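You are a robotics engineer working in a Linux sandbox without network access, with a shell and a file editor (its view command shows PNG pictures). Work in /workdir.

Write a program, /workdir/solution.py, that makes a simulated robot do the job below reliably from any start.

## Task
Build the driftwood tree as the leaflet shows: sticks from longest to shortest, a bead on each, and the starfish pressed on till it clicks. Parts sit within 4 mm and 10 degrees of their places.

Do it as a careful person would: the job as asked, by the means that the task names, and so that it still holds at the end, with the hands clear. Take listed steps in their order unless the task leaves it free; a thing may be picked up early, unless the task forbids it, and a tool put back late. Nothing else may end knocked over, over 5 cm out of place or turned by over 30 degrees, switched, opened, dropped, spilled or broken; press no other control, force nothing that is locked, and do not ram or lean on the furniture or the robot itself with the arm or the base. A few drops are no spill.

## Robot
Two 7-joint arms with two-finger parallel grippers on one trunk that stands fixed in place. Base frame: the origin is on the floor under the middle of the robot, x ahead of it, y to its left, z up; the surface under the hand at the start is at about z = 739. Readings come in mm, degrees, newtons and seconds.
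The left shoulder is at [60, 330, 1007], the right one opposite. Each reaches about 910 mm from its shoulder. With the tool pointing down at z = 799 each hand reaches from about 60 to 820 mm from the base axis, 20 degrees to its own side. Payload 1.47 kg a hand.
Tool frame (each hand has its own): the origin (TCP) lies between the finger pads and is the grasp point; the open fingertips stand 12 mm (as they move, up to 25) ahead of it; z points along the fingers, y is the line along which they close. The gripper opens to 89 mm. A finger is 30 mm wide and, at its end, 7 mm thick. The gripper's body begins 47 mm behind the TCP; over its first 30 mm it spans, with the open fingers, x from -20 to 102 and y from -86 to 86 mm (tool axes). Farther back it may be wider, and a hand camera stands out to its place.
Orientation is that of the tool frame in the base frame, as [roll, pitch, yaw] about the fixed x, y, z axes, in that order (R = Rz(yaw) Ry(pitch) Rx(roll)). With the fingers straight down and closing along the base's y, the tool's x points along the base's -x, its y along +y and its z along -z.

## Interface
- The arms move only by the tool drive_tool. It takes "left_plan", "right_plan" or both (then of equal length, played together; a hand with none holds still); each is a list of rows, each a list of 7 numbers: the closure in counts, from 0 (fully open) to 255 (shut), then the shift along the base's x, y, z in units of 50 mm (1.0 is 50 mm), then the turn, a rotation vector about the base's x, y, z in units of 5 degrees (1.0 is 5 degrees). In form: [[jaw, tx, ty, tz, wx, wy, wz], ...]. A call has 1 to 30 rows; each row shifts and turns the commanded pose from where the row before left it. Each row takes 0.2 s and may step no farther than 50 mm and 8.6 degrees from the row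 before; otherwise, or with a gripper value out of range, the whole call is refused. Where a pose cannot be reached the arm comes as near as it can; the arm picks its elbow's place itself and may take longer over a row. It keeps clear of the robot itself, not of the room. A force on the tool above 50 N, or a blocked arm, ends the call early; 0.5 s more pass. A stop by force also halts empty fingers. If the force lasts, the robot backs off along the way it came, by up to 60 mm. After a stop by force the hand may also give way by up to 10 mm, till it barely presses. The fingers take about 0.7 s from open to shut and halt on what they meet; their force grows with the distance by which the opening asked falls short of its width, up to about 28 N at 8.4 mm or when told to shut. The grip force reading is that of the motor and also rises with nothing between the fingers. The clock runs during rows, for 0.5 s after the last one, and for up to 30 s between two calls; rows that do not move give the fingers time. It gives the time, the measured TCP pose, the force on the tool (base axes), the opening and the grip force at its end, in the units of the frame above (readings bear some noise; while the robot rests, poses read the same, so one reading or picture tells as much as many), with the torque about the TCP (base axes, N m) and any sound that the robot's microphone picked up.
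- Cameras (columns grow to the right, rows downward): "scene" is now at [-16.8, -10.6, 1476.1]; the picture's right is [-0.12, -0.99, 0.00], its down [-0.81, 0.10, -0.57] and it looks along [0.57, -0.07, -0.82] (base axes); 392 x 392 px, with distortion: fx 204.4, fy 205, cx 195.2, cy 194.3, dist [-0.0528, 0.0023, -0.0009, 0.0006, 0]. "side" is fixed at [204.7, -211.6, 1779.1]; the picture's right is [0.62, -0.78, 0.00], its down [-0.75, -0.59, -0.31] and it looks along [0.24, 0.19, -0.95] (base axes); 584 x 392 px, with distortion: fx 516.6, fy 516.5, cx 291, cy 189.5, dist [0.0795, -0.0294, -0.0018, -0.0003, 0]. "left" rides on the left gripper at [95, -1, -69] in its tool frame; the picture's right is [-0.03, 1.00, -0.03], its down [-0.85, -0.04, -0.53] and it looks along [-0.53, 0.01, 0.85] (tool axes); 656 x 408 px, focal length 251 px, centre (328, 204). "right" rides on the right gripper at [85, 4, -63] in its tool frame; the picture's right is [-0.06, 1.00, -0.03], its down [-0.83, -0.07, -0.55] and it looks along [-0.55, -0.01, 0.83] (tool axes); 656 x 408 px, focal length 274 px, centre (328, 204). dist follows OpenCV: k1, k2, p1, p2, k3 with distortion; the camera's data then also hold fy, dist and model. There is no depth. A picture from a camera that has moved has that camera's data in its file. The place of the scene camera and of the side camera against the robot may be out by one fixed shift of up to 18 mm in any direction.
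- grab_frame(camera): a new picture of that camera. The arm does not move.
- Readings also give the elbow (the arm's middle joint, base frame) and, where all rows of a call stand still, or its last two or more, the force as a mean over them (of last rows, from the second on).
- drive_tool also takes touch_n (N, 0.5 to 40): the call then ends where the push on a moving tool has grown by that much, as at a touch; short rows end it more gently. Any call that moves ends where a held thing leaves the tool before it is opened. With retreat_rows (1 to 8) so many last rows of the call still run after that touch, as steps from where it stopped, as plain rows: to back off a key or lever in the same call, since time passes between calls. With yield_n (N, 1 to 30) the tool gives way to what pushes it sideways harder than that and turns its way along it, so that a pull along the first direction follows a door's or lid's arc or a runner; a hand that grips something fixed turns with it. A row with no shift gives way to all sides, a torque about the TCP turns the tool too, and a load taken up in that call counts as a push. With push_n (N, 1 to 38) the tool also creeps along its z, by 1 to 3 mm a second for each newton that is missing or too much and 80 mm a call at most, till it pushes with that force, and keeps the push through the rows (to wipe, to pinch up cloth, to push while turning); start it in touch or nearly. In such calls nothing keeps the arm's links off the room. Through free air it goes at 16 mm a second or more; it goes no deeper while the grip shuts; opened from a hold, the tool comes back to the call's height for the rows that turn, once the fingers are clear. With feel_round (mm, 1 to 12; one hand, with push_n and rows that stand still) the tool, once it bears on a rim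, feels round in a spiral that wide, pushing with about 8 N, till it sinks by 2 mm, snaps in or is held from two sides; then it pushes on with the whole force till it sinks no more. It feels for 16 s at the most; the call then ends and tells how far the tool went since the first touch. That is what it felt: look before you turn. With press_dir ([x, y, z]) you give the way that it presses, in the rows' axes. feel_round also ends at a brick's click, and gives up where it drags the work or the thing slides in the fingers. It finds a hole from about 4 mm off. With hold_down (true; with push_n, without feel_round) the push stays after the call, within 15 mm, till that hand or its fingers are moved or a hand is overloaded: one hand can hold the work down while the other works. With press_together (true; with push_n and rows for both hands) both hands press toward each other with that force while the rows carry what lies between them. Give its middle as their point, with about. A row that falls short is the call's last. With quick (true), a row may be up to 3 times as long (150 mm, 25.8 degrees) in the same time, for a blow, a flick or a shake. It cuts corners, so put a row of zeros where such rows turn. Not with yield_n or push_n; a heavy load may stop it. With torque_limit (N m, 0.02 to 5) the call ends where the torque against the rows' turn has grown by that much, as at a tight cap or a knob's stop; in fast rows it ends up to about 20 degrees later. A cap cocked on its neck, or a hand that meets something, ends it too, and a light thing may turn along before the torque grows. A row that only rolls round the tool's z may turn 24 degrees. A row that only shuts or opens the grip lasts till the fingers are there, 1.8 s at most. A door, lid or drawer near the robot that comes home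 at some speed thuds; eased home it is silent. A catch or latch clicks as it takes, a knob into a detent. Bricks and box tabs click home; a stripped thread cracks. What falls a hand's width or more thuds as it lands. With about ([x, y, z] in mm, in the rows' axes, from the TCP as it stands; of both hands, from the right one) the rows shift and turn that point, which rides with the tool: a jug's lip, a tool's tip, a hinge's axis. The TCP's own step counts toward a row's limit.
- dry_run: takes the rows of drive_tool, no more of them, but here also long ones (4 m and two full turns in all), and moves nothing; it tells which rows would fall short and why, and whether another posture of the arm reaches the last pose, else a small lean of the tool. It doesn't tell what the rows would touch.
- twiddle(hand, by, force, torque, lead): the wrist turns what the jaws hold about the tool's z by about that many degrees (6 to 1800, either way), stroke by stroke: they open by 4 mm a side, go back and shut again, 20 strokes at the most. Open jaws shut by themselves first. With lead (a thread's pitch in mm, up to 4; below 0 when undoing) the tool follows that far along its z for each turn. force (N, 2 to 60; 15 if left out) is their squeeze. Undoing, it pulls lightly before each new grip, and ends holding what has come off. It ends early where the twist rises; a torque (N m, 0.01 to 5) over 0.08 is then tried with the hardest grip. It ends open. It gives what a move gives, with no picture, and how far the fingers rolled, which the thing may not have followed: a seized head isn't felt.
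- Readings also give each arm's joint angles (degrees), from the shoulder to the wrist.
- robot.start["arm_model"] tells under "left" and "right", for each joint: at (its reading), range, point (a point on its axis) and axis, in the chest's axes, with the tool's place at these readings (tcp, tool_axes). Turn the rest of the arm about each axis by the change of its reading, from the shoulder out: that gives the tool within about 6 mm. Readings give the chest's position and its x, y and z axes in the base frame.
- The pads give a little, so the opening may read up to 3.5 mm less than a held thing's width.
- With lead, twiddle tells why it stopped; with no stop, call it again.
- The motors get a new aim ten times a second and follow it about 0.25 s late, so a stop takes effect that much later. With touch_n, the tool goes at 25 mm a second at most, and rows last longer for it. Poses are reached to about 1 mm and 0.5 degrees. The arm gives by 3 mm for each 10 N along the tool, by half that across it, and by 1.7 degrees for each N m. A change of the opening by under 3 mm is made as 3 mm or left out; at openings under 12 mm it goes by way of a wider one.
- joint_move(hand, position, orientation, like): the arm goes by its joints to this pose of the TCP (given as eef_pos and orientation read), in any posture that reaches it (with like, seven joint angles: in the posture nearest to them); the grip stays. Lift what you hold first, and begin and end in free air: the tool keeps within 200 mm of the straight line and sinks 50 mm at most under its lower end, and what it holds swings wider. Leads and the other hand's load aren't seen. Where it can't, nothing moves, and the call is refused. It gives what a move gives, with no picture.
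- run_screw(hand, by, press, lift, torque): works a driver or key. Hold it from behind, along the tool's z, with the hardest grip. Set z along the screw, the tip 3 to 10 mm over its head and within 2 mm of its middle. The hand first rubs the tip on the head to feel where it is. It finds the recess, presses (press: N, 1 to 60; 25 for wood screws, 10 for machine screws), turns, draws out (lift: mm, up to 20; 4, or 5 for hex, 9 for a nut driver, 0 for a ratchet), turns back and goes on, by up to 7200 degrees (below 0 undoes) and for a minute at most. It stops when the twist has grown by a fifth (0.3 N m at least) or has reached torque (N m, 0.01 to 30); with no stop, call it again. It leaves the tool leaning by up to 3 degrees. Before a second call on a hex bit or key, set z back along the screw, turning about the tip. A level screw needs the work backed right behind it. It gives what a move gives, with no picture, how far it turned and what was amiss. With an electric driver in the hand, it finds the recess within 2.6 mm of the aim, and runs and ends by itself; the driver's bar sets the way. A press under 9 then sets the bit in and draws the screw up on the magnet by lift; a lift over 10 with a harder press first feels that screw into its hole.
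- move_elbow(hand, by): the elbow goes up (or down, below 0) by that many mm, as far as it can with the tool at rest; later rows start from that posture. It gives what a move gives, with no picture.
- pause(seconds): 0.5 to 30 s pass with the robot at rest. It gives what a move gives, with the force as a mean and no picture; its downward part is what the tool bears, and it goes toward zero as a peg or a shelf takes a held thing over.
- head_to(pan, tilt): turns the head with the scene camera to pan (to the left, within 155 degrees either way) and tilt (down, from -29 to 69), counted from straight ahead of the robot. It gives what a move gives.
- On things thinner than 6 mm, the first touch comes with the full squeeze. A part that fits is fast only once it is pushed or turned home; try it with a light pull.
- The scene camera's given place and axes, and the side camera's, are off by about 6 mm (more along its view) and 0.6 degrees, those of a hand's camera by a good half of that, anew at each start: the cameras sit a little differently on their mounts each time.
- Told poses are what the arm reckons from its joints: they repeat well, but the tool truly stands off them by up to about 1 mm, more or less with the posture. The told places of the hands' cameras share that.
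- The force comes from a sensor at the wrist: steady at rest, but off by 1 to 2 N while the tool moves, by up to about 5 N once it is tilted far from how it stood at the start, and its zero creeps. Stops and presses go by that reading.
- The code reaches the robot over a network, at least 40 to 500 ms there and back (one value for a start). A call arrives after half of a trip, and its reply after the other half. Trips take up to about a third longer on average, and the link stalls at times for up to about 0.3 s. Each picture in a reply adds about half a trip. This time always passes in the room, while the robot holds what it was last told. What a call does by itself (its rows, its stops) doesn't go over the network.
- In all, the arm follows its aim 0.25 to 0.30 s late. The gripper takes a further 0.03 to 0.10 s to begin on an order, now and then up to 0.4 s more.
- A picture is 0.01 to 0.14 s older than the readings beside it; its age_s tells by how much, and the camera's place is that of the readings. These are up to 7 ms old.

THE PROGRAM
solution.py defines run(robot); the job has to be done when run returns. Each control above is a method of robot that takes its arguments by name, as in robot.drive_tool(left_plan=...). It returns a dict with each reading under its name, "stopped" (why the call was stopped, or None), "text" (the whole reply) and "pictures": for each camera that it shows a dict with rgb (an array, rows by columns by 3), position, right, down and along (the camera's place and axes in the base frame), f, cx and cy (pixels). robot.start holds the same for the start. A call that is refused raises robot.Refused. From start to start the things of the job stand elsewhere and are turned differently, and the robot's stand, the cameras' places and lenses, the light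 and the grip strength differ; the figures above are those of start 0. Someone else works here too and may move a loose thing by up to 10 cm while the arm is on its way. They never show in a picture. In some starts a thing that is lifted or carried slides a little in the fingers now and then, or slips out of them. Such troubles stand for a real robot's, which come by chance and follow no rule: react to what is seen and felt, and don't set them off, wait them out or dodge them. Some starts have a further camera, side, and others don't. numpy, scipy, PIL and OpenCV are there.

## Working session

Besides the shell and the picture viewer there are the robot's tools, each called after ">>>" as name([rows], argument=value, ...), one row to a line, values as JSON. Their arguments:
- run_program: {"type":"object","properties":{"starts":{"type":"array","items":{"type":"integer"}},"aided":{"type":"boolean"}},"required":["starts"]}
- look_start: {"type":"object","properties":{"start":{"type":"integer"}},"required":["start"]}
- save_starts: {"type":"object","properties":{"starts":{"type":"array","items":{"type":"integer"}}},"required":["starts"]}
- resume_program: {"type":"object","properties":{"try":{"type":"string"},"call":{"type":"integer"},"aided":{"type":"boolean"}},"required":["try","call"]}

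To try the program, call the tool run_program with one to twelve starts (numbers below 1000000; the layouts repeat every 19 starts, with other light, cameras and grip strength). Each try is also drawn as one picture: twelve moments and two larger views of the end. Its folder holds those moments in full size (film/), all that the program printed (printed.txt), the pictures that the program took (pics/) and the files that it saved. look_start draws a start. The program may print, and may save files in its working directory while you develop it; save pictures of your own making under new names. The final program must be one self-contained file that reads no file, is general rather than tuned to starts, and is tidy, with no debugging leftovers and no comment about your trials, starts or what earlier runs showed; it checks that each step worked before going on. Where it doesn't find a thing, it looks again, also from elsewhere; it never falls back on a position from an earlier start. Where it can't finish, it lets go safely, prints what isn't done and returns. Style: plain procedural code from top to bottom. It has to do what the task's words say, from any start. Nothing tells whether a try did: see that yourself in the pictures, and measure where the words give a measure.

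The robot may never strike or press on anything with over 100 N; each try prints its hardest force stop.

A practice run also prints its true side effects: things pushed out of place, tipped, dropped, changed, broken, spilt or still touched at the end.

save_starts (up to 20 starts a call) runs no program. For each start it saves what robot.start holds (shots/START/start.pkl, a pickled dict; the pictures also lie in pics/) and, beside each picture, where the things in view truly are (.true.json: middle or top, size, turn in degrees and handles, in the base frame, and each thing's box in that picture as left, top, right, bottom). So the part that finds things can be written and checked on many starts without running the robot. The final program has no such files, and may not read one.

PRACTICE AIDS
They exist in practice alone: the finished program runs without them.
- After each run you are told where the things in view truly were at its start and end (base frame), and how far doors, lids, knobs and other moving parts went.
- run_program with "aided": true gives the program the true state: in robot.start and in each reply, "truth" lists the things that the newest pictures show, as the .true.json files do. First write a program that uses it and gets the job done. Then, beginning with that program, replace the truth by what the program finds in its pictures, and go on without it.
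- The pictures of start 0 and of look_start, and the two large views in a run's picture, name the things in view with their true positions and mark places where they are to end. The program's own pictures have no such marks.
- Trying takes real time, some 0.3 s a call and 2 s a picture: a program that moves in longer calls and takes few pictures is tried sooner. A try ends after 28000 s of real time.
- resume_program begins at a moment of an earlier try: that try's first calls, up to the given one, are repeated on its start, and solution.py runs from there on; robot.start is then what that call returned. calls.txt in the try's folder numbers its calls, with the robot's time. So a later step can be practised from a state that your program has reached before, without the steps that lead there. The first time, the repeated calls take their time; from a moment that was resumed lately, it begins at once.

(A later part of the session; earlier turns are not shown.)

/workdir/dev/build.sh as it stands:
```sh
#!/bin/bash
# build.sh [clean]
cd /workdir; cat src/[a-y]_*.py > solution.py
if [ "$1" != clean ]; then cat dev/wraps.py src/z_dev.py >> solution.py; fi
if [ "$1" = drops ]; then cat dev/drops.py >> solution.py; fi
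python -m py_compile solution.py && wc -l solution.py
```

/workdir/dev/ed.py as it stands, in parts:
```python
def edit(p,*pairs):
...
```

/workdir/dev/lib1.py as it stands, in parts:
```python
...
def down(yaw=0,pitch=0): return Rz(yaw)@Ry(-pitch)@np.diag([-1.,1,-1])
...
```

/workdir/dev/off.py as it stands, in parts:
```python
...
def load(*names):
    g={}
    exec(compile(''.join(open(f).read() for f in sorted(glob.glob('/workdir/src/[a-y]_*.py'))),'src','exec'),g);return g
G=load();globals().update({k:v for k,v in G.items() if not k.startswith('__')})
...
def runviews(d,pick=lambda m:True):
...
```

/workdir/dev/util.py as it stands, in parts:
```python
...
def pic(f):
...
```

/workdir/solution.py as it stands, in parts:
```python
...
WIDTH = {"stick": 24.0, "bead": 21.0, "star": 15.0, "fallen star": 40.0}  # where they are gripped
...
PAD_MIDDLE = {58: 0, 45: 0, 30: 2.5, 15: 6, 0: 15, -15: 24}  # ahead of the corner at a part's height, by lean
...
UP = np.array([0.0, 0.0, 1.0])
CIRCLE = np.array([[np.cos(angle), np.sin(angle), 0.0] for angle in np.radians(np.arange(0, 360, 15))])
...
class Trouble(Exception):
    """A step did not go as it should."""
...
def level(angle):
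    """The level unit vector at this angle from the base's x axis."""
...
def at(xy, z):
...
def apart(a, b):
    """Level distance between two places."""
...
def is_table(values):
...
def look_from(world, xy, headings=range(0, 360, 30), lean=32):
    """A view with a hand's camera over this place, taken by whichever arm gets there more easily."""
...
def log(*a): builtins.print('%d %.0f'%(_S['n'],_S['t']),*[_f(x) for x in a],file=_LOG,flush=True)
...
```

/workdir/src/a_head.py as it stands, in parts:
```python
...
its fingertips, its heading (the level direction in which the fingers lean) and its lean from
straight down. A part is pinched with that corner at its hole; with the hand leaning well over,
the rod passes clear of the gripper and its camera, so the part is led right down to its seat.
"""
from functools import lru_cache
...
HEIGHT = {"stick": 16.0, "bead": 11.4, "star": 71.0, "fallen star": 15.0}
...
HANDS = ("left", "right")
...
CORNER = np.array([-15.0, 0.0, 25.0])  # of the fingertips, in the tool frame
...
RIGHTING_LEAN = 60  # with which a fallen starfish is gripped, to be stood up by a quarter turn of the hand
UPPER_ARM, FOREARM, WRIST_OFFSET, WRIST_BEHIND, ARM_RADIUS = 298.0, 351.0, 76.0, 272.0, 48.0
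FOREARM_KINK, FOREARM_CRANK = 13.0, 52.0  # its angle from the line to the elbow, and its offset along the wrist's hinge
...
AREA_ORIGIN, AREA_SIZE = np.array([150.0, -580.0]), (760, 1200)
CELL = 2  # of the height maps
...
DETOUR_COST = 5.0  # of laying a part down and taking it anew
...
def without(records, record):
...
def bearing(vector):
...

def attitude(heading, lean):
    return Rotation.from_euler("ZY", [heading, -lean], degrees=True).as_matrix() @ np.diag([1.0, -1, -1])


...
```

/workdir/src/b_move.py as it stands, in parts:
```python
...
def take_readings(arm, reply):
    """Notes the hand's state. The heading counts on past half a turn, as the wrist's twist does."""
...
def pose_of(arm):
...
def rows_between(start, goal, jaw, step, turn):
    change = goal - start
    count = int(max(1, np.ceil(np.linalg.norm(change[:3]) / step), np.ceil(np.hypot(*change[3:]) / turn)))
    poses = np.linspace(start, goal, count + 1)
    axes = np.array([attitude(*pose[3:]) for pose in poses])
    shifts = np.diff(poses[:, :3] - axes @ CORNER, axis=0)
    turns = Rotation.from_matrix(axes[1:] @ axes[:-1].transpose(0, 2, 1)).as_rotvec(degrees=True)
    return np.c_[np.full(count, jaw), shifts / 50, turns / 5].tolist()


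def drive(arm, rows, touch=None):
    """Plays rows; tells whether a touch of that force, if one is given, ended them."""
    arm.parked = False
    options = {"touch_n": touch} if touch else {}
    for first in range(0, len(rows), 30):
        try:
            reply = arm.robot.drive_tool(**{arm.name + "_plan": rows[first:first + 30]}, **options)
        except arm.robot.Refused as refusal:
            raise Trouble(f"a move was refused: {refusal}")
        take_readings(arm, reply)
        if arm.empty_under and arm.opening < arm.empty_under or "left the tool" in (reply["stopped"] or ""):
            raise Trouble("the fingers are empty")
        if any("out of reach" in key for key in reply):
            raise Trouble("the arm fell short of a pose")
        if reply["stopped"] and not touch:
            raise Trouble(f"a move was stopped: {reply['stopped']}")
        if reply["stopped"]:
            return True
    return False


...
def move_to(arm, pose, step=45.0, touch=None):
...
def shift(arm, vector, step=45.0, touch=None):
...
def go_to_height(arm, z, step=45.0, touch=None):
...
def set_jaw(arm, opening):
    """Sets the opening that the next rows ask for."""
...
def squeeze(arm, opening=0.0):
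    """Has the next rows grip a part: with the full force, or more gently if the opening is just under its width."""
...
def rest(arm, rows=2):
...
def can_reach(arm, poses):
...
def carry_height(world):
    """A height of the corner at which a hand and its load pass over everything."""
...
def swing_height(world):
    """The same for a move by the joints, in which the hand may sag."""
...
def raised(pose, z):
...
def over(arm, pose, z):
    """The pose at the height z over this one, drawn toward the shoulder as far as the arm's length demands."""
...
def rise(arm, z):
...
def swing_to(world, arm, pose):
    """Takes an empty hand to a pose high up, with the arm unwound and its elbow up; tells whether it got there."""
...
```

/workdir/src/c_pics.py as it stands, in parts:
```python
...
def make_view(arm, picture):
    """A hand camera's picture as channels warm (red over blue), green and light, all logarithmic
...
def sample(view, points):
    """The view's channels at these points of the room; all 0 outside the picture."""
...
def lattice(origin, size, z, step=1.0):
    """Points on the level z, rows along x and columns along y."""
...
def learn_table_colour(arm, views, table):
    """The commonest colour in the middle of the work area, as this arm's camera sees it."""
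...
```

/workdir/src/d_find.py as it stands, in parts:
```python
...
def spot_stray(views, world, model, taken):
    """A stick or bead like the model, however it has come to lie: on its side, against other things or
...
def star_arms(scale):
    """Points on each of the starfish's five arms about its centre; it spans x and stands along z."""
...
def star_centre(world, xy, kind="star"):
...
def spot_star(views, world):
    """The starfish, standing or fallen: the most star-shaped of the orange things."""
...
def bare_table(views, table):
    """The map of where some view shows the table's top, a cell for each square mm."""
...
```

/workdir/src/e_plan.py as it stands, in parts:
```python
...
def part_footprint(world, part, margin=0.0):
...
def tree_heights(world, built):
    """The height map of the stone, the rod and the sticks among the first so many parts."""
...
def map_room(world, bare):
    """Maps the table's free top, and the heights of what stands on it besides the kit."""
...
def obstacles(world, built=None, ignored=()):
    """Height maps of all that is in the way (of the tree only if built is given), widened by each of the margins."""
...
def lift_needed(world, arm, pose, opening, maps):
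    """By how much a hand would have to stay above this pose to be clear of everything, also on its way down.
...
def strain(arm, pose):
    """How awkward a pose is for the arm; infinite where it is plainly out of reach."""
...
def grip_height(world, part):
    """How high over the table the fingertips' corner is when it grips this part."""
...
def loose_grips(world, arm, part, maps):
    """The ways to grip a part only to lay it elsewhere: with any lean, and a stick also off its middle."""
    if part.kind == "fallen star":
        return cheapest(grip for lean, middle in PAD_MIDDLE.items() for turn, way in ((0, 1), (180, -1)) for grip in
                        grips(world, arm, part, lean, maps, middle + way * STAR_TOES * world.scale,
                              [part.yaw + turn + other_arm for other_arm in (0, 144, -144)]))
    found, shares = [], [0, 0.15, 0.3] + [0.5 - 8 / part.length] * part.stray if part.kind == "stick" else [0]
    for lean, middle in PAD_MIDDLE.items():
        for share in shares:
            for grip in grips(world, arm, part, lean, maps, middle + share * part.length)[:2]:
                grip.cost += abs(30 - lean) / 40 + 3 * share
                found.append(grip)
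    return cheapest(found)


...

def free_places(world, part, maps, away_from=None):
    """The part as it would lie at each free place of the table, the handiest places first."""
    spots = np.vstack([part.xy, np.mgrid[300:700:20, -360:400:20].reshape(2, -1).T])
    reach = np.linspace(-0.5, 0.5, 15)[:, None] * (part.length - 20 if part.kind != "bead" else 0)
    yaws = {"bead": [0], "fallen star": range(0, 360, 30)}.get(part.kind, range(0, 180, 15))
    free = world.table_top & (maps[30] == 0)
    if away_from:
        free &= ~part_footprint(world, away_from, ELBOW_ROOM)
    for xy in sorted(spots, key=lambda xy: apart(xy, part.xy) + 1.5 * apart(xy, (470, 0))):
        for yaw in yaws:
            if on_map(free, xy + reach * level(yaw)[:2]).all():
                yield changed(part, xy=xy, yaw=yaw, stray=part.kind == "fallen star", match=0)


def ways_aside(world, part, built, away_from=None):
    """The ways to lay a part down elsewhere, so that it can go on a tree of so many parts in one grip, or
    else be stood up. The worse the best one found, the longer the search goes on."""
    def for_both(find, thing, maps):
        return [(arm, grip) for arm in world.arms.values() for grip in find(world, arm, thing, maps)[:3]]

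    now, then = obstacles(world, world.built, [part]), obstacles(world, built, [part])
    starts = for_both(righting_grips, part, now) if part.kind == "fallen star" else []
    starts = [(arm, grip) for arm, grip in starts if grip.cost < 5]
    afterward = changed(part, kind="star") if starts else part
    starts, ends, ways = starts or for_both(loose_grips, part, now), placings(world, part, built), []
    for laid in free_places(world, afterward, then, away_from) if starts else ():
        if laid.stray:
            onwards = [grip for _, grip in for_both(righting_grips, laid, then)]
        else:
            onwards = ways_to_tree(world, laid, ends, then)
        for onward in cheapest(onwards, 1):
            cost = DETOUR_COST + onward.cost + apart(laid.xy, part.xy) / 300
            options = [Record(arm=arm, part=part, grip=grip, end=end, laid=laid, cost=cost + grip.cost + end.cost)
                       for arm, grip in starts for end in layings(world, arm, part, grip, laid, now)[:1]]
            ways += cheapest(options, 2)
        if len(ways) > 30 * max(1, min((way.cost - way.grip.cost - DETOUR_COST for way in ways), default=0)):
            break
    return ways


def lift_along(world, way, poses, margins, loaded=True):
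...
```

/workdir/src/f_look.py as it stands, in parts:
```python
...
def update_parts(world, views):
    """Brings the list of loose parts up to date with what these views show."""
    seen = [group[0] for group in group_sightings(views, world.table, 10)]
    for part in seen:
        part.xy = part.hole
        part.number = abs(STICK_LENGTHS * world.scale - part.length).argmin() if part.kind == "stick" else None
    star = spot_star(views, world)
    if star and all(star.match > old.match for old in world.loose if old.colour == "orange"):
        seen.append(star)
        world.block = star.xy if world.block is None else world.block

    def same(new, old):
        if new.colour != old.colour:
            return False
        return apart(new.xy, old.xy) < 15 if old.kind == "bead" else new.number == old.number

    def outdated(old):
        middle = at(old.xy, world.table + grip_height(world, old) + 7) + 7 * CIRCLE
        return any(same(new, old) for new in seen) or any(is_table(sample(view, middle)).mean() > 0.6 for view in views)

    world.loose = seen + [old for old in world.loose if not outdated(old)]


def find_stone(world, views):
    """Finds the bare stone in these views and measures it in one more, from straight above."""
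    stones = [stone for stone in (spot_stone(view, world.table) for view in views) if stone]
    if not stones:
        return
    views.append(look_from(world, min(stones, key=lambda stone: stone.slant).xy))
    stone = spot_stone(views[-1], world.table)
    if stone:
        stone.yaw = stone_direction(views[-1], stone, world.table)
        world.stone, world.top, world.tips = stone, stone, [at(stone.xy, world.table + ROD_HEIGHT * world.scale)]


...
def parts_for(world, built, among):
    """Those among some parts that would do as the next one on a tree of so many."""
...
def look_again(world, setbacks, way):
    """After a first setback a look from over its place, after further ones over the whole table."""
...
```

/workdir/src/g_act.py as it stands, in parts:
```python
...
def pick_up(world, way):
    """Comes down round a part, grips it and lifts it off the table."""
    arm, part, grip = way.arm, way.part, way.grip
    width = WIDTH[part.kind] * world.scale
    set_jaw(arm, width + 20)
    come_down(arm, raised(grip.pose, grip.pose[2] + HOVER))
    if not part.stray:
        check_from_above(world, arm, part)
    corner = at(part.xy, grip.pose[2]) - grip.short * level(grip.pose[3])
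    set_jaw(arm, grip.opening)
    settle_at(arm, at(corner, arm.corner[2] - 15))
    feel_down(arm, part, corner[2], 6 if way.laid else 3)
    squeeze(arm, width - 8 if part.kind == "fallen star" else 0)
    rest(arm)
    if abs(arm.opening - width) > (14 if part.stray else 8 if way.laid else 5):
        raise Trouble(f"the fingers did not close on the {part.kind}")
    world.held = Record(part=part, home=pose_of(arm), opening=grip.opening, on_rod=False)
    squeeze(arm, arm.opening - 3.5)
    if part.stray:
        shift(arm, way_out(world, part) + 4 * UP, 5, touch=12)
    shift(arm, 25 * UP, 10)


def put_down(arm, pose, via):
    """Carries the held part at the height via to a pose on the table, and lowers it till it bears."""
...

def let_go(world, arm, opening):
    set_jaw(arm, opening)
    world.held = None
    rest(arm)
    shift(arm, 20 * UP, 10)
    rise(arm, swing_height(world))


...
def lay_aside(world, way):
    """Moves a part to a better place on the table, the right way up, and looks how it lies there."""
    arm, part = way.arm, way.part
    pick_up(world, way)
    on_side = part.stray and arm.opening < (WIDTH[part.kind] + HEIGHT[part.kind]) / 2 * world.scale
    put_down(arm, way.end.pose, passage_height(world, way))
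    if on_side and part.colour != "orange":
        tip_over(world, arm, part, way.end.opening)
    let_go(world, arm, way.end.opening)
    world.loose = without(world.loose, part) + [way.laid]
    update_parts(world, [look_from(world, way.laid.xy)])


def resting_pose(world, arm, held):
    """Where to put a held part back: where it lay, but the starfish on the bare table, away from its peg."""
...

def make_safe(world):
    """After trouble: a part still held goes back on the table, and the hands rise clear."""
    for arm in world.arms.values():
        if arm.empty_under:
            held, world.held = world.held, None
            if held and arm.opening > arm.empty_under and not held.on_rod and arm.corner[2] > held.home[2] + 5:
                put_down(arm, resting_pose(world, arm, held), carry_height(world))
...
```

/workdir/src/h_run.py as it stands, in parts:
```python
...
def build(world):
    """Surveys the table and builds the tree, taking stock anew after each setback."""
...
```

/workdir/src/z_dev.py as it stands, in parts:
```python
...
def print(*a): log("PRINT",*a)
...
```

View /tmp/a.png

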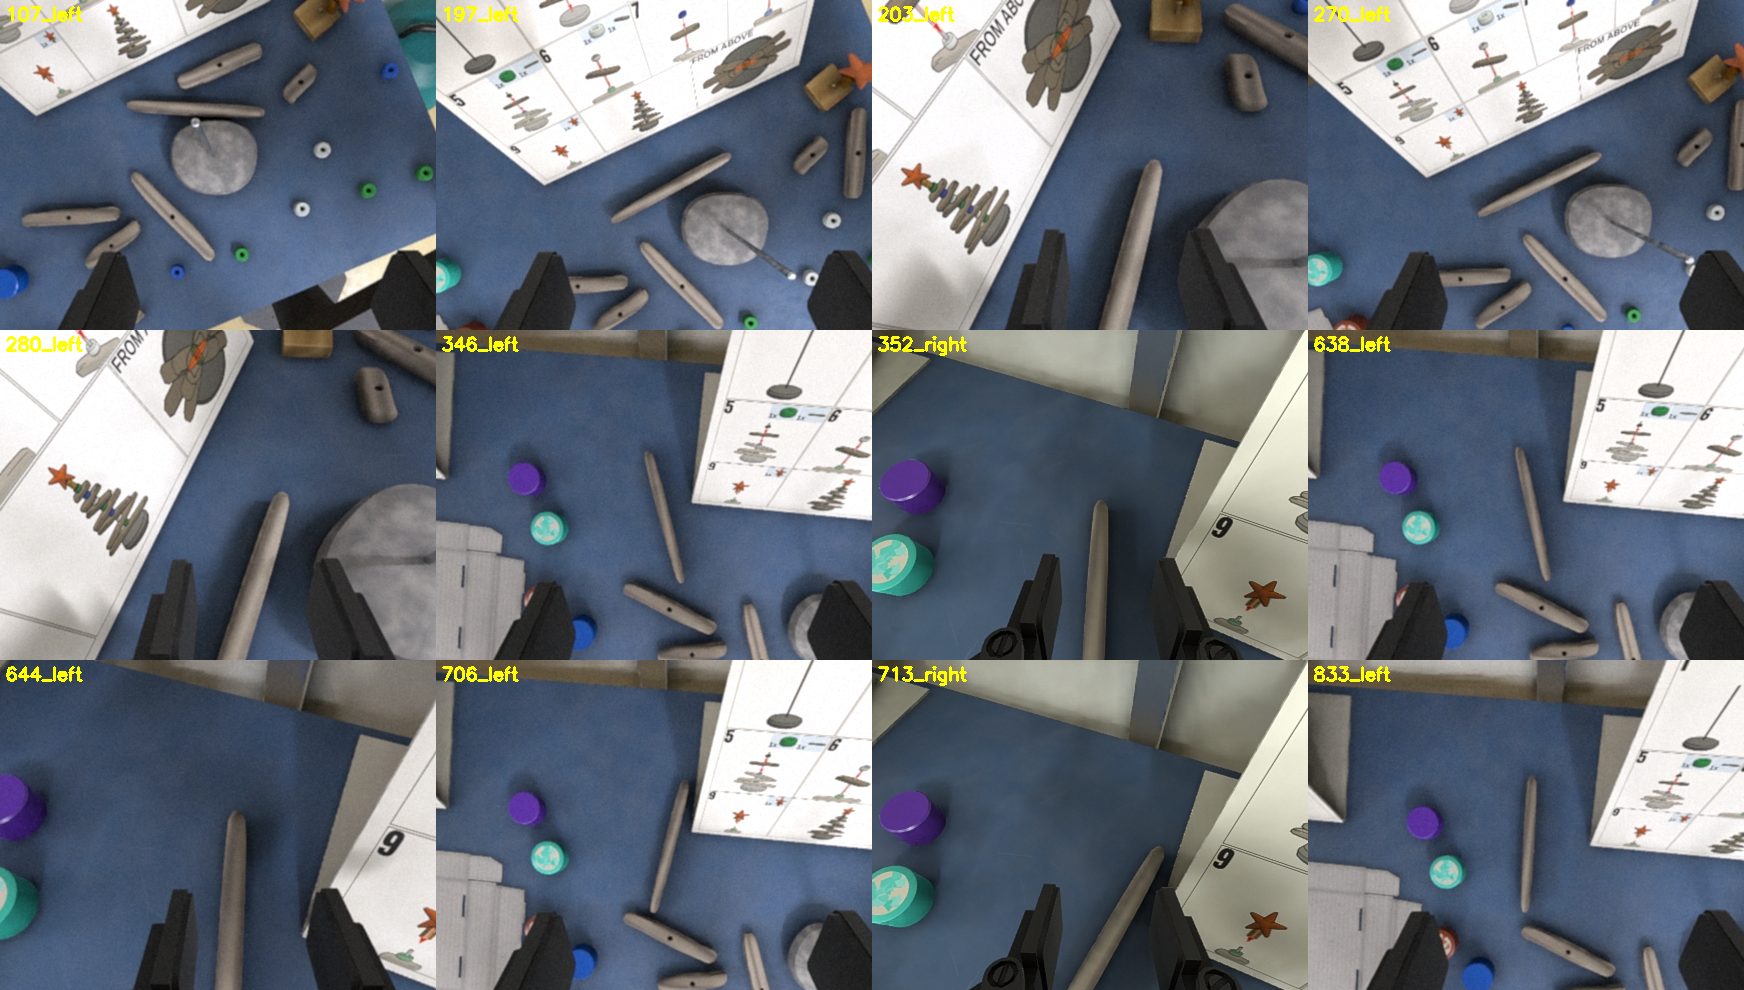

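```bash
cd /workdir
cat dev/drops.py; cat dev/staronly.py; cat dev/ed.py; cat dev/util.py; ls src; python - <<'E'
import json,glob,collections
c=collections.Counter()
for f in glob.glob('/workdir/shots/*/pics/*.true.json'):
    d=json.load(open(f))
    T=d if isinstance(d,list) else d.get('things',d)
    for t in T:
        if abs(t.get('tilt',0))>3: c[t['name']]+=1
print(c)
E
```

```text
# ---- dev only: makes parts fall, to practise the recoveries
_DROPS={2:'roll',4:'over',8:'stone',12:'stone',14:'stone'}
_pick=pick_up
def pick_up(w,way):
    _pick(w,way);arm=way.arm
    how=None if way.laid else _DROPS.pop(w.built,None)
    if not how: return
    log('DROP',how);R=arm.robot;P=lambda rows,**k:take_readings(arm,R.drive_tool(**{arm.name+'_plan':rows},**k))
    rise(arm,carry_height(w));p=pose_of(arm)
    if how=='roll':
        m=obstacles(w,w.built,[way.part]);d=ndimage.distance_transform_edt((m[0]==0)&w.table_top);X=lattice(AREA_ORIGIN,AREA_SIZE,0,CELL)
        xy=X.reshape(-1,3)[(np.minimum(d,45)-np.hypot(X[...,0]-p[0],X[...,1]-p[1])/30).argmax()]
        come_down(arm,np.r_[xy[:2],w.table+110,p[3:]]);s=np.sign(level(p[3]+90)@(arm.corner-arm.shoulder));a=(s*level(p[3])*8/5).tolist()
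        P([[arm.jaw,0,0,0,*a]]*10,about=(arm.corner-arm.tcp).tolist());P([[arm.jaw,0,0,-.1,0,0,0]]*12,touch_n=4)
        P([[120,0,0,0,0,0,0]]*3);P([[120,*(-arm.axes[:,2]*.3).tolist(),0,0,0]]*3);P([[120,0,0,.5,0,0,0]]*4);P([[120,0,0,.2,*(-np.array(a)).tolist()]]*10,about=(arm.corner-arm.tcp).tolist())
    else:
        if how=='over':
            o=min([q for q in w.loose if q.kind=='stick' and q is not way.part],key=lambda q:apart(q.xy,p));come_down(arm,np.r_[o.xy+[22,10],w.table+70,p[3]+20,p[4]])
        if how=='stone': move_to(arm,aiming_poses(w,*way.end.pose[3:])[0])
        P([[100,0,0,0,0,0,0]]*3)
    rest(arm)

# ---- dev only: the starfish alone, made to fall several times
_DROPS.clear();_N=[3]
_fs2=first_survey
def first_survey(w,a):
    _fs2(w,a);w.built=14
_pk2=pick_up
def pick_up(w,way):
    _pk2(w,way);arm=way.arm
    if way.laid: log('GOT',arm.opening/w.scale);return
    if not _N[0]: return
    _N[0]-=1;p=resting_pose(w,arm,w.held);rise(arm,carry_height(w));come_down(arm,p+[0,0,22,0,0]);move_to(arm,pose_of(arm)+[0,0,0,0,(24,-26,-30)[_N[0]]])
    take_readings(arm,arm.robot.drive_tool(**{arm.name+'_plan':[[0,0,0,0,0,0,0]]*2+[[0,0,0,.5,0,0,0]]*3}));log('DROP');rest(arm)
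def edit(p,*pairs):
    s=open('/workdir/src/'+p).read()
    for a,b in zip(pairs[::2],pairs[1::2]):
        if isinstance(a,tuple):
            i=s.index(a[0]);j=s.index(a[1],i) if a[1] else len(s);s=s[:i]+b+s[j:]
        else:
            assert s.count(a)==1,(p,a,s.count(a));s=s.replace(a,b)
    open('/workdir/src/'+p,'w').write(s)
import json,glob,pickle,numpy as np,cv2
def truth(i):
    T={}
    for f in glob.glob(f'/workdir/shots/{i}/pics/*.true.json'):
        for t in json.load(open(f))['things']:
            T[(t['name'],tuple(t['centre']))]=t
    return sorted(T.values(),key=lambda t:(t['name'],-t['size'][0]))
def start(i): return pickle.load(open(f'/workdir/shots/{i}/start.pkl','rb'))
def ray(p,u,v):
    K=np.array([[p['f'],0,p['cx']],[0,p.get('fy',p['f']),p['cy']],[0,0,1.]])
    x,y=cv2.undistortPoints(np.array([[[u,v]]],float),K,np.array(p.get('dist',[0]*5),float))[0,0]
    d=np.array(p['along'])+x*np.array(p['right'])+y*np.array(p['down'])
    return np.array(p['position']),d/np.linalg.norm(d)
def tri(rs):
    A=sum(np.eye(3)-np.outer(d,d) for o,d in rs);b=sum((np.eye(3)-np.outer(d,d))@o for o,d in rs)
    return np.linalg.solve(A,b)
def proj(p,X):
    d=np.asarray(X,float)-p['position']; z=d@p['along']
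    return np.stack([p['cx']+p['f']*(d@p['right'])/z,p['cy']+p['f']*(d@p['down'])/z],-1)
def plane(p,o,a,b,ra,rb,s):
    A,B=np.meshgrid(np.arange(ra[0],ra[1],1/s),np.arange(rb[0],rb[1],1/s))
    uv=proj(p,np.array(o)+A[...,None]*np.array(a)+B[...,None]*np.array(b)).astype(np.float32)
    return cv2.remap(p['rgb'][:,:,::-1].copy(),uv[...,0],uv[...,1],cv2.INTER_CUBIC)
def ld(f):
    r,q=pickle.load(open(f,'rb'));return list(r['pictures'].values())[0],q
def grid(im,ra,rb,s,st=10):
    o=im.copy()
    for x in range(ra[0],ra[1],st):
        cv2.line(o,(int((x-ra[0])*s),0),(int((x-ra[0])*s),9999),(0,0,255) if x==0 else (0,255,255),1)
    for x in range(rb[0],rb[1],st):
        cv2.line(o,(0,int((x-rb[0])*s)),(9999,int((x-rb[0])*s)),(0,0,255) if x==0 else (0,255,255),1)
    return cv2.addWeighted(o,.35,im,.65,0)
def pic(f):
    p=json.load(open(f[:-4]+'.json')); p={k:(np.array(v) if isinstance(v,list) else v) for k,v in p.items()}
    p['rgb']=cv2.imread(f)[:,:,::-1].copy(); return p
a_head.py
b_move.py
c_pics.py
d_find.py
e_plan.py
f_look.py
g_act.py
h_run.py
z_dev.py
Counter()
```

```bash
cd /workdir && python - <<'E'
import sys;sys.path.insert(0,'dev')
from off import *
w=pickle.load(open('runs/047_start120/world.pkl','rb'))
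V=runviews('047_start120',lambda m:m['n'] in(59,356))
_f=G['fit_star']
def f(*a):
    r=_f(*a);print(r);return r
G['fit_star']=f
for v in V:
    print(v.m.n,spot_star([v],w))
    print('at old',_f([v],star_centre(w,np.array([577.5,-250.4])),[19],w.scale), sample(v, star_centre(w,np.array([577.5,-250.4])) + star_arms(1.4))[..., 3].min())
cv2.imwrite('/tmp/a.png',np.hstack([v.rgb[:,:,::-1] for v in V]))
E
```

```text
namespace(kind='star', colour='orange', number=0, xy=array([520.83053108, 400.30000011]), yaw=np.float64(148.4442247244831), length=np.float64(61.85400000000001), stray=False, match=np.float64(0.46000560237193655))
namespace(kind='fallen star', colour='orange', number=0, xy=array([528.98216939, 422.62137708]), yaw=np.float64(132.91090159163252), length=np.float64(61.85400000000001), stray=True, match=np.float64(0.4453018187520321))
namespace(kind='fallen star', colour='orange', number=0, xy=array([ 593.91075658, -291.25860262]), yaw=np.float64(74.6505157036431), length=np.float64(61.85400000000001), stray=True, match=np.float64(0.8798632094625196))
59 namespace(kind='fallen star', colour='orange', number=0, xy=array([ 593.91075658, -291.25860262]), yaw=np.float64(290.6505157036431), length=np.float64(61.85400000000001), stray=True, match=np.float64(0.8798632094625196))
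at old namespace(kind='star', colour='orange', number=0, xy=array([ 577.19501489, -249.00612178]), yaw=np.float64(19.374121454534816), length=np.float64(61.85400000000001), stray=False, match=np.float64(0.840162274323735)) 0.0
namespace(kind='star', colour='orange', number=0, xy=array([540.13301591, 389.08723443]), yaw=np.float64(30.20651290488059), length=np.float64(61.85400000000001), stray=False, match=np.float64(0.6033256833322526))
namespace(kind='fallen star', colour='orange', number=0, xy=array([534.5814403 , 417.86752569]), yaw=np.float64(128.18098298408123), length=np.float64(61.85400000000001), stray=True, match=np.float64(0.5680733424105145))
356 namespace(kind='star', colour='orange', number=0, xy=array([540.13301591, 389.08723443]), yaw=np.float64(30.20651290488059), length=np.float64(61.85400000000001), stray=False, match=np.float64(0.6033256833322526))
at old namespace(kind='star', colour='orange', number=0, xy=array([ 577.88707541, -249.5360891 ]), yaw=np.float64(19.6301472571068), length=np.float64(61.85400000000001), stray=False, match=np.float64(0.8084823083353714)) 0.0
```

View /tmp/a.png

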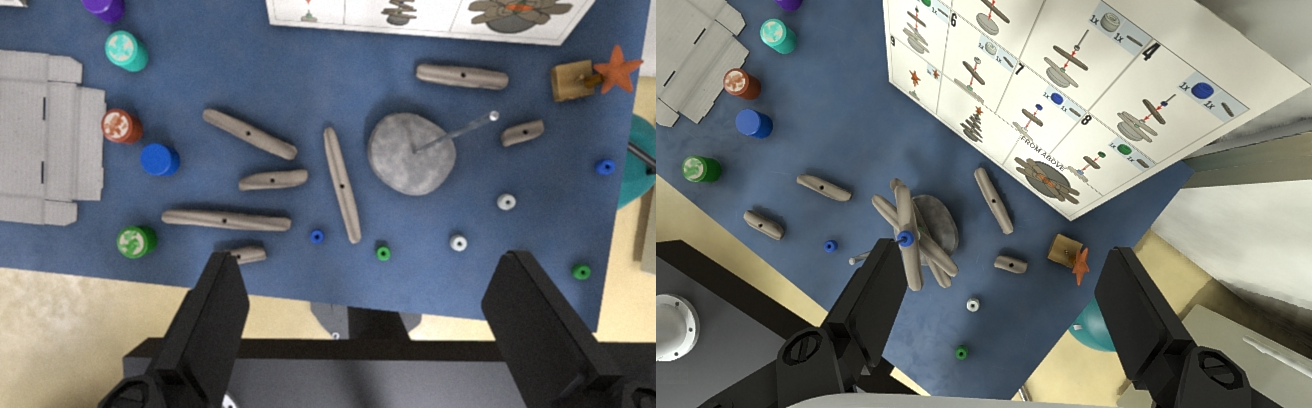

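```bash
cd /workdir && cat > dev/t4.py <<'E'
import sys;sys.path.insert(0,'/workdir/dev')
from off import *
w=pickle.load(open('runs/047_start120/world.pkl','rb'))
R=runviews('047_start120',lambda m:m['n']<30)
mnt={v.arm.name:(v.axes.T@(v.told_place-v.tcp),v.axes.T@v.told_axes) for v in R}
def load(ns):
    V=[]
    for f in sorted(glob.glob('runs/046_start120/pics/*_[lr]*.png')):
        n=int(f.split('/')[-1][:3])
        if not ns[0]<=n<=ns[1]:continue
        p=pic(f);h=f.split('_')[-1][:-4];a=w.arms[h];a.opening=88.8
        a.axes=np.array([p['right'],p['down'],p['along']]).T@mnt[h][1].T;a.tcp=p['position']-a.axes@mnt[h][0]
        a.corner=a.tcp+a.axes@CORNER;a.heading=bearing(a.axes[:,0])
        v=make_view(a,p);v.rgb=p['rgb'];V.append(v)
    for h in HANDS:
        own=[v for v in V if v.arm is w.arms[h]]
        if len(own)>2: learn_table_colour(w.arms[h],own,w.table)
    return V
model=parts_for(w,0,w.kit)[0];w.loose=without(w.loose,parts_for(w,0,w.loose)[0])
ims=[]
for ns in((111,136),(209,236),(359,386),(419,445),(478,503),(536,562),(584,606),(719,745),(776,802),(346,346),(833,833)):
    V=load(ns);update_parts(w,V)
    taken = w.first_room + tree_heights(w, 0) > 0
    for part in w.loose: taken |= part_footprint(w, part, 2)
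    s=spot_stray(V,w,model,taken);print(ns,len(V),len(w.loose),s and (s.xy,s.yaw,round(float(s.match),2)))
    values = np.array([sample(view, lattice(AREA_ORIGIN, AREA_SIZE, w.table + 10, CELL)) for view in V])
    alike = np.exp(-(((values[..., :2] - [model.warm, model.green]) / 0.22) ** 2).sum(-1))
    alike = (alike * values[..., 3]).sum(0) / (values[..., 3].sum(0) + 0.2)
    ims.append(np.dstack([taken*120,alike*255,w.table_top*80+alike*170])[::-1,::-1].astype('u1'))
    if len(V)>1: map_room(w,bare_table(V,w.table))
cv2.imwrite('/tmp/a.png',np.vstack([np.hstack(ims[1:4]),np.hstack(ims[4:7])]))
E
python dev/t4.py
```

```text
(111, 136) 8 14 (array([558., -16.]), np.int64(56), 0.91)
(209, 236) 9 14 (array([576.,  38.]), np.int64(88), 0.94)
(359, 386) 9 14 (array([658., 244.]), np.int64(12), 0.86)
(419, 445) 9 14 (array([660., 256.]), np.int64(8), 0.91)
(478, 503) 9 14 (array([658., 258.]), np.int64(12), 0.91)
(536, 562) 9 14 (array([656., 256.]), np.int64(12), 0.9)
(584, 606) 8 14 (array([722., 294.]), np.int64(8), 0.85)
(719, 745) 9 14 (array([656., 238.]), np.int64(164), 0.84)
(776, 802) 9 14 (array([682., 280.]), np.int64(176), 0.9)
(346, 346) 1 14 (array([658., 244.]), np.int64(12), 0.74)
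(833, 833) 1 14 (array([682., 296.]), np.int64(176), 0.8)
```

View /tmp/a.png

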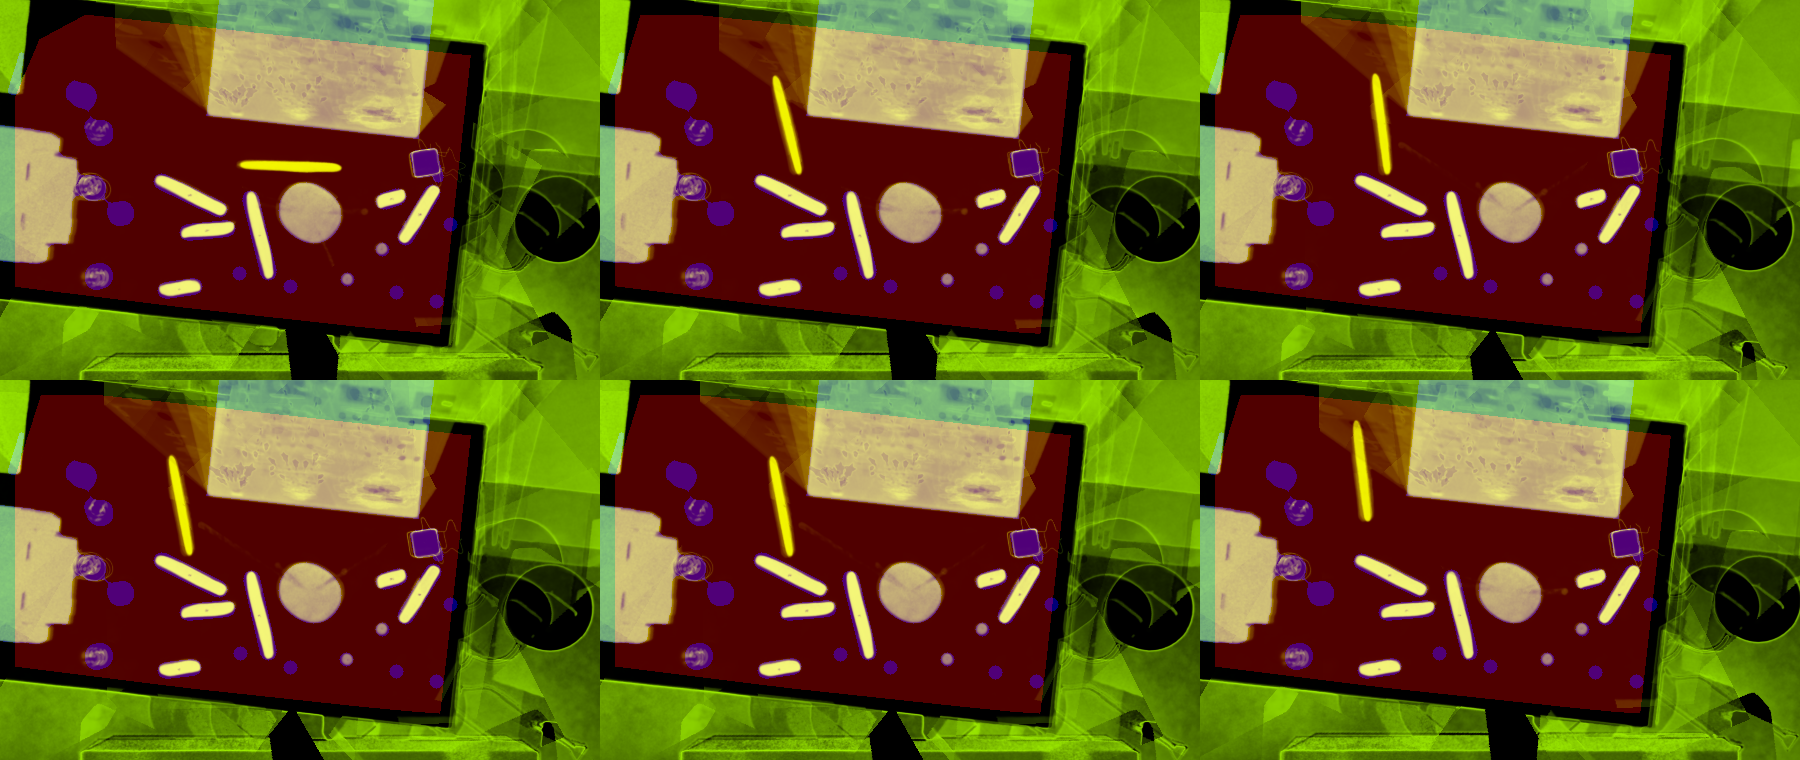

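```bash
cd /workdir && python - <<'E'
import sys;sys.path.insert(0,'dev')
from ed import edit
edit('b_move.py',
'''    for first in range(0, len(rows), 30):
        try:
            reply = arm.robot.drive_tool(**{arm.name + "_plan": rows[first:first + 30]}, **options)
        except arm.robot.Refused as refusal:
            raise Trouble(f"a move was refused: {refusal}")
''','''    for first in range(0, len(rows), 30):
        plan = rows[first:first + 30]
        try:
            reply = arm.robot.drive_tool(**{arm.name + "_plan": plan}, **options)
        except arm.robot.Refused as refusal:
            raise Trouble(f"a move was refused: {refusal}")
        arm.heading += sum(5 * row[6] for row in plan) / 2  # wherever the rows ended, it is within half a turn of this
''')
edit('f_look.py',
('    star = spot_star(views, world)\n','def find_stone'),
'''
    def same(new, old):
        if new.colour != old.colour:
            return False
        return apart(new.xy, old.xy) < 15 if old.kind == "bead" else new.number == old.number

    def gone(old):
        middle = at(old.xy, world.table + grip_height(world, old) + 7) + 7 * CIRCLE
        return any(is_table(sample(view, middle)).mean() > 0.6 for view in views)

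    known = [old for old in world.loose if not gone(old)]
    star = not any(old.colour == "orange" and old.match for old in known) and spot_star(views, world)
    if star:
        seen.append(star)
        world.block = star.xy if world.block is None else world.block
    world.loose = seen + [old for old in known if not any(same(new, old) for new in seen)]


''')
edit('g_act.py',
'opening=grip.opening, on_rod=False)','opening=grip.opening, on_rod=False, tries=0)',
('def make_safe',None),
'''def put_back(world, arm, held):
    """Takes a held part back to the table; if that failed before, with the arm unwound first, or else straight down."""
    pose = resting_pose(world, arm, held)
    held.tries += 1
    if held.tries in (2, 3):
        swing_to(world, arm, over(arm, pose, swing_height(world)))
    if held.tries <= 3:
        put_down(arm, pose, carry_height(world))
    elif held.tries == 4:
        go_to_height(arm, pose[2], touch=5)


def make_safe(world):
    """After trouble: a part still held goes back on the table, and the hands rise clear."""
    for arm in world.arms.values():
        if arm.empty_under:
            held = world.held
            if held and arm.opening > arm.empty_under and not held.on_rod and arm.corner[2] > held.home[2] + 5:
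                put_back(world, arm, held)
            let_go(world, arm, max(arm.opening, 20) + 8)
        rise(arm, carry_height(world))


''')
E
tail -5 src_bak6/g_act.py | cat -A | tail -4; head -3 src/h_run.py
cat > dev/mkresume.py <<'E'
# mkresume.py RUNDIR : appends a tail that takes the surveyed world from that run
import sys,base64,zlib
b=base64.b64encode(zlib.compress(open(f'/workdir/runs/{sys.argv[1]}/world.pkl','rb').read())).decode()
open('/workdir/solution.py','a').write(f'''
import base64,zlib
def _run(robot):
    w=pickle.loads(zlib.decompress(base64.b64decode("{b}")));_S['w']=w;_S['h']='left'
    r=robot.pause(seconds=0.5)
    for a in w.arms.values():
        a.robot=robot;a.heading=0;take_readings(a,r);a.parked=False;a.jaw=0
    _test(w)
''')
E
cat > dev/tiptest.py <<'E'
def _truth(w,tag):
    T=w.arms['left'].robot.grab_frame(camera='side')['truth']
    t=max([t for t in T if 'drift' in t['name']],key=lambda t:t['size'][0]);log('PRINT',tag,t['centre'],t['yaw'],t['tilt'],t['size']);return t
def tip_over(w,arm,part,opening):
    home=pose_of(arm);_truth(w,'held')
    for frac,step in ((0.65,4),(0.75,4),(0.83,4),(0.9,4)):
        set_jaw(arm, opening);rest(arm)
        shift(arm, frac * WIDTH[part.kind] * w.scale * UP)
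        away = level(arm.heading + 90)
        shift(arm, away * (opening / 2 + 4), step, touch=5)
        t=_truth(w,f'stroke {frac}')
        if abs(t['tilt']-90)>20: raise SystemExit
        shift(arm,-away*(opening/2-8));go_to_height(arm,home[2]+1);squeeze(arm);rest(arm);shift(arm,3*UP);move_to(arm,home+[0,0,3,0,0]);move_to(arm,home)
    raise SystemExit
def _test(w):
    w.loose=without(w.loose,parts_for(w,0,w.loose)[0]);look_again(w,2,None)
    try:build(w)
    except SystemExit:pass
E
python - <<'E'
import sys;sys.path.insert(0,'/workdir/dev')
from ed import edit
edit('e_plan.py','grip.cost += abs(30 - lean) / 40 + 3 * share','grip.cost += abs(30 - lean) / 40 + 3 * share + 5 * (part.stray and share > 0)')
edit('g_act.py','    if on_side and part.colour != "orange":\n','    if on_side and part.colour != "orange" and way.grip.short in PAD_MIDDLE.values():\n')
E
dev/build.sh; python dev/mkresume.py 047_start120; cat dev/tiptest.py >> solution.py
```

```text
            let_go(world, arm, max(arm.opening, 20) + 8)$
        rise(arm, carry_height(world))$
$
$
# ---------------------------------------------------------------- the job

def last_turn(world, part):
1665 solution.py
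```

>>> resume_program(try="046_start120", call=164, aided=true)

```text
start 120: the program ran to its end; ended at 419 s after 89 calls; force stops 0; side effects: tree stick1 is still touched; picture: runs/048_start120/film.png
truly, at the start (base frame, mm): stone tree base middle [483.0, 0.0, 860.0], turned -122.0 degrees; driftwood stick middle [388.0, 280.0, 744.0], turned 84.0 degrees; sea glass bead middle [305.0, -255.0, 741.0], turned -110.0 degrees; driftwood stick middle [584.0, 139.0, 744.0], turned 68.0 degrees; sea glass bead middle [350.0, -75.0, 741.0], turned 108.0 degrees; driftwood stick middle [519.0, 239.0, 744.0], turned 63.0 degrees; sea glass bead middle [461.0, -282.0, 741.0], turned 140.0 degrees; driftwood stick middle [594.0, -75.0, 744.0], turned -96.0 degrees; sea glass bead middle [324.0, -172.0, 741.0], turned 28.0 degrees; driftwood stick middle [448.0, 204.0, 744.0], turned -88.0 degrees; sea glass bead middle [411.0, -144.0, 741.0], turned 47.0 degrees; driftwood stick middle [332.0, 260.0, 744.0], turned -79.0 degrees; sea glass bead middle [361.0, 139.0, 741.0], turned -63.0 degrees; driftwood stick middle [511.0, -163.0, 744.0], turned 104.0 degrees; sea glass bead middle [335.0, 38.0, 741.0], turned -178.0 degrees; starfish topper middle [577.0, -250.0, 785.0], turned 19.0 degrees
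truly, at the end (base frame, mm): stone tree base middle [483.0, 0.0, 860.0], turned -122.0 degrees; driftwood stick middle [580.0, 58.0, 748.0], turned -76.0 degrees; sea glass bead middle [305.0, -255.0, 741.0], turned -110.0 degrees; driftwood stick middle [439.0, 99.0, 744.0], turned -165.0 degrees; sea glass bead middle [350.0, -75.0, 741.0], turned 108.0 degrees; driftwood stick middle [519.0, 239.0, 744.0], turned 63.0 degrees; sea glass bead middle [461.0, -282.0, 741.0], turned 140.0 degrees; driftwood stick middle [480.0, -219.0, 744.0], turned 149.0 degrees; sea glass bead middle [324.0, -172.0, 741.0], turned 28.0 degrees; driftwood stick middle [448.0, 204.0, 744.0], turned -88.0 degrees; sea glass bead middle [411.0, -144.0, 741.0], turned 47.0 degrees; driftwood stick middle [332.0, 260.0, 744.0], turned -79.0 degrees; sea glass bead middle [361.0, 139.0, 741.0], turned -63.0 degrees; driftwood stick middle [511.0, -163.0, 744.0], turned 104.0 degrees; sea glass bead middle [335.0, 38.0, 741.0], turned -178.0 degrees; starfish topper middle [577.0, -250.0, 785.0], turned 19.0 degrees
```

```bash
cd /workdir && d=$(ls -dt runs/* | head -1); echo $d; grep -e PRINT -e '>lay' -e Error -e Trace -e stray $d/log.txt | cut -c1-330
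```

```text
runs/048_start120
30 330   spot_stray -> {xy=[576.0, 38.0] yaw=88 warm=0.56 green=0.02 kind=stick colour=wood stray=True number=0 match=0.94} 
33 341 >lay_aside  {arm=left part={xy=[576.0, 38.0] yaw=88 warm=0.56 green=0.02 kind=stick colour=wood stray=True number=0 match=0.94} grip={cost=2.31 pose=[576.1, 40.5, 737.1, -92.0, 30.0] short=2.5 opening=38.34 lift=0.0} end={cost=0.44 pose=[579.4, 62.4, 737.1, -75.0, 30.0] short=2.5 opening=40.34 lift=0.0} cost=10.43}
48 371 PRINT held (580.0 61.0 748.0) -75.0 90 (201.0 27.0 16.0)
52 376 PRINT stroke 0.65 (591.0 63.0 748.0) -77.0 93 (201.0 27.0 16.0)
62 388 PRINT stroke 0.75 (591.0 62.0 748.0) -78.0 93 (201.0 27.0 16.0)
72 400 PRINT stroke 0.83 (591.0 62.0 748.0) -79.0 94 (201.0 27.0 16.0)
82 412 PRINT stroke 0.9 (581.0 59.0 748.0) -75.0 93 (201.0 27.0 16.0)
```

```bash
cd /workdir && python - <<'E'
import sys;sys.path.insert(0,'/workdir/dev')
from ed import edit
edit('a_head.py',
'''straight down. A part is pinched with that corner at its hole; with the hand leaning well over,
the rod passes clear of the gripper and its camera, so the part is led right down to its seat.
''','''straight down; a sixth number, if any, rolls it about the heading. A part is pinched with that
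corner at its hole; with the hand leaning well over, the rod passes clear of the gripper and its
camera, so the part is led right down to its seat.
''',
'UPPER_ARM, FOREARM,','TIPPING_ROLL = 42  # from which a stick or bead that stands on its side falls flat\nUPPER_ARM, FOREARM,')
import glob
for f in glob.glob('/workdir/src/[a-y]_*.py'):
    s=open(f).read()
    if 'def attitude' in s:
        edit(f.split('/')[-1],'''def attitude(heading, lean):
    return Rotation.from_euler("ZY", [heading, -lean], degrees=True)''','''def attitude(heading, lean, roll=0.0):
    return Rotation.from_euler("ZXY", [heading, roll, -lean], degrees=True)''')
edit('b_move.py','''    change = goal - start
    count = int(max(1, np.ceil(np.linalg.norm(change[:3]) / step), np.ceil(np.hypot(*change[3:]) / turn)))
''','''    start, goal = np.r_[start, 0][:6], np.r_[goal, 0][:6]
    change = goal - start
    count = int(max(1, np.ceil(np.linalg.norm(change[:3]) / step), np.ceil(np.linalg.norm(change[3:]) / turn)))
''')
edit('e_plan.py',' + 5 * (part.stray and share > 0)','',
'def free_places(','''def tipping_poses(world, part, pose, roll):
    """For a part laid on its side from this pose: the pose at its top, that one rolled, and then drawn off."""
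    top = raised(pose, pose[2] + WIDTH[part.kind] * world.scale / 2)
    rolled = np.r_[raised(top, top[2] + 2.5), roll]
    return [top, rolled, rolled + np.r_[25 * level(pose[3] - 90 * np.sign(roll)) + 17 * UP, 0, 0, 0]]


def tipping_rolls(world, way, maps):
    """The rolls, of one to each side, for which there is room where the way lays its part down; easiest first."""
    def rolled(roll):
        return tipping_poses(world, way.part, way.end.pose, roll)[1]

    def is_clear(roll):
        return not lift_needed(world, way.arm, rolled(roll), WIDTH[way.part.kind], [maps[2], maps[8], maps[30]])

    rolls = sorted((TIPPING_ROLL, -TIPPING_ROLL), key=lambda roll: strain(way.arm, rolled(roll)))
    return [roll for roll in rolls if 0 <= way.end.pose[4] <= 30 and strain(way.arm, rolled(roll)) < 3
            and is_clear(roll) and is_clear(roll / 2)]


def free_places(''',
'''            break
    return ways
''','''            break
    for way in ways if part.stray and part.colour != "orange" else ():
        way.cost += 0 if tipping_rolls(world, way, now) else DETOUR_COST
    return ways
''')
edit('g_act.py',('def tip_over','def let_go'),'''def tip_over(world, way):
    """Takes a part that has been laid down on its side by its top, and rolls it over till it falls flat."""
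    arm, thickness = way.arm, way.arm.opening
    for roll in tipping_rolls(world, way, obstacles(world, world.built, [way.part])):
        top, rolled, off = tipping_poses(world, way.part, pose_of(arm), roll)
        if can_reach(arm, [top, rolled, off]):
            set_jaw(arm, thickness + 8)
            rest(arm)
            move_to(arm, top, 10)
            squeeze(arm)
            rest(arm)
            move_to(arm, rolled)
            set_jaw(arm, arm.opening + 8)
            rest(arm)
            upright = raised(off[:5], off[2] + 30)
            drive(arm, rows_between(rolled, off, arm.jaw, 5, 8) + rows_between(off, upright, arm.jaw, 10, 8))
            return
    world.failed.append(way)


''',
('    if on_side and part.colour','    update_parts(world, [look_from(world, way.laid.xy)])'),
'''    if on_side:
        tip_over(world, way)
    let_go(world, arm, way.end.opening)
    world.loose = without(world.loose, part) + ([] if on_side else [way.laid])
''',
'''    on_side = part.stray and arm.opening < (WIDTH[part.kind] + HEIGHT[part.kind]) / 2 * world.scale
''','''    on_side = (part.stray and part.colour != "orange"
               and arm.opening < (WIDTH[part.kind] + HEIGHT[part.kind]) / 2 * world.scale)
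''')
E
cat > dev/tiptest.py <<'E'
def _truth(w,tag):
    T=w.arms['left'].robot.grab_frame(camera='side')['truth']
    t=max([t for t in T if 'drift' in t['name']],key=lambda t:t['size'][0]);log('PRINT',tag,t['centre'],t['yaw'],t['tilt'],t['size']);return t
_ci=count_in
def count_in(w,p):
    _ci(w,p);raise SystemExit
_la=lay_aside
def lay_aside(w,way):
    _la(w,way);_truth(w,'laid')
def _test(w):
    w.loose=without(w.loose,parts_for(w,0,w.loose)[0]);look_again(w,2,None)
    try:build(w)
    except SystemExit:pass
E
dev/build.sh; python dev/mkresume.py 047_start120; cat dev/tiptest.py >> solution.py
```

```text
1701 solution.py
```

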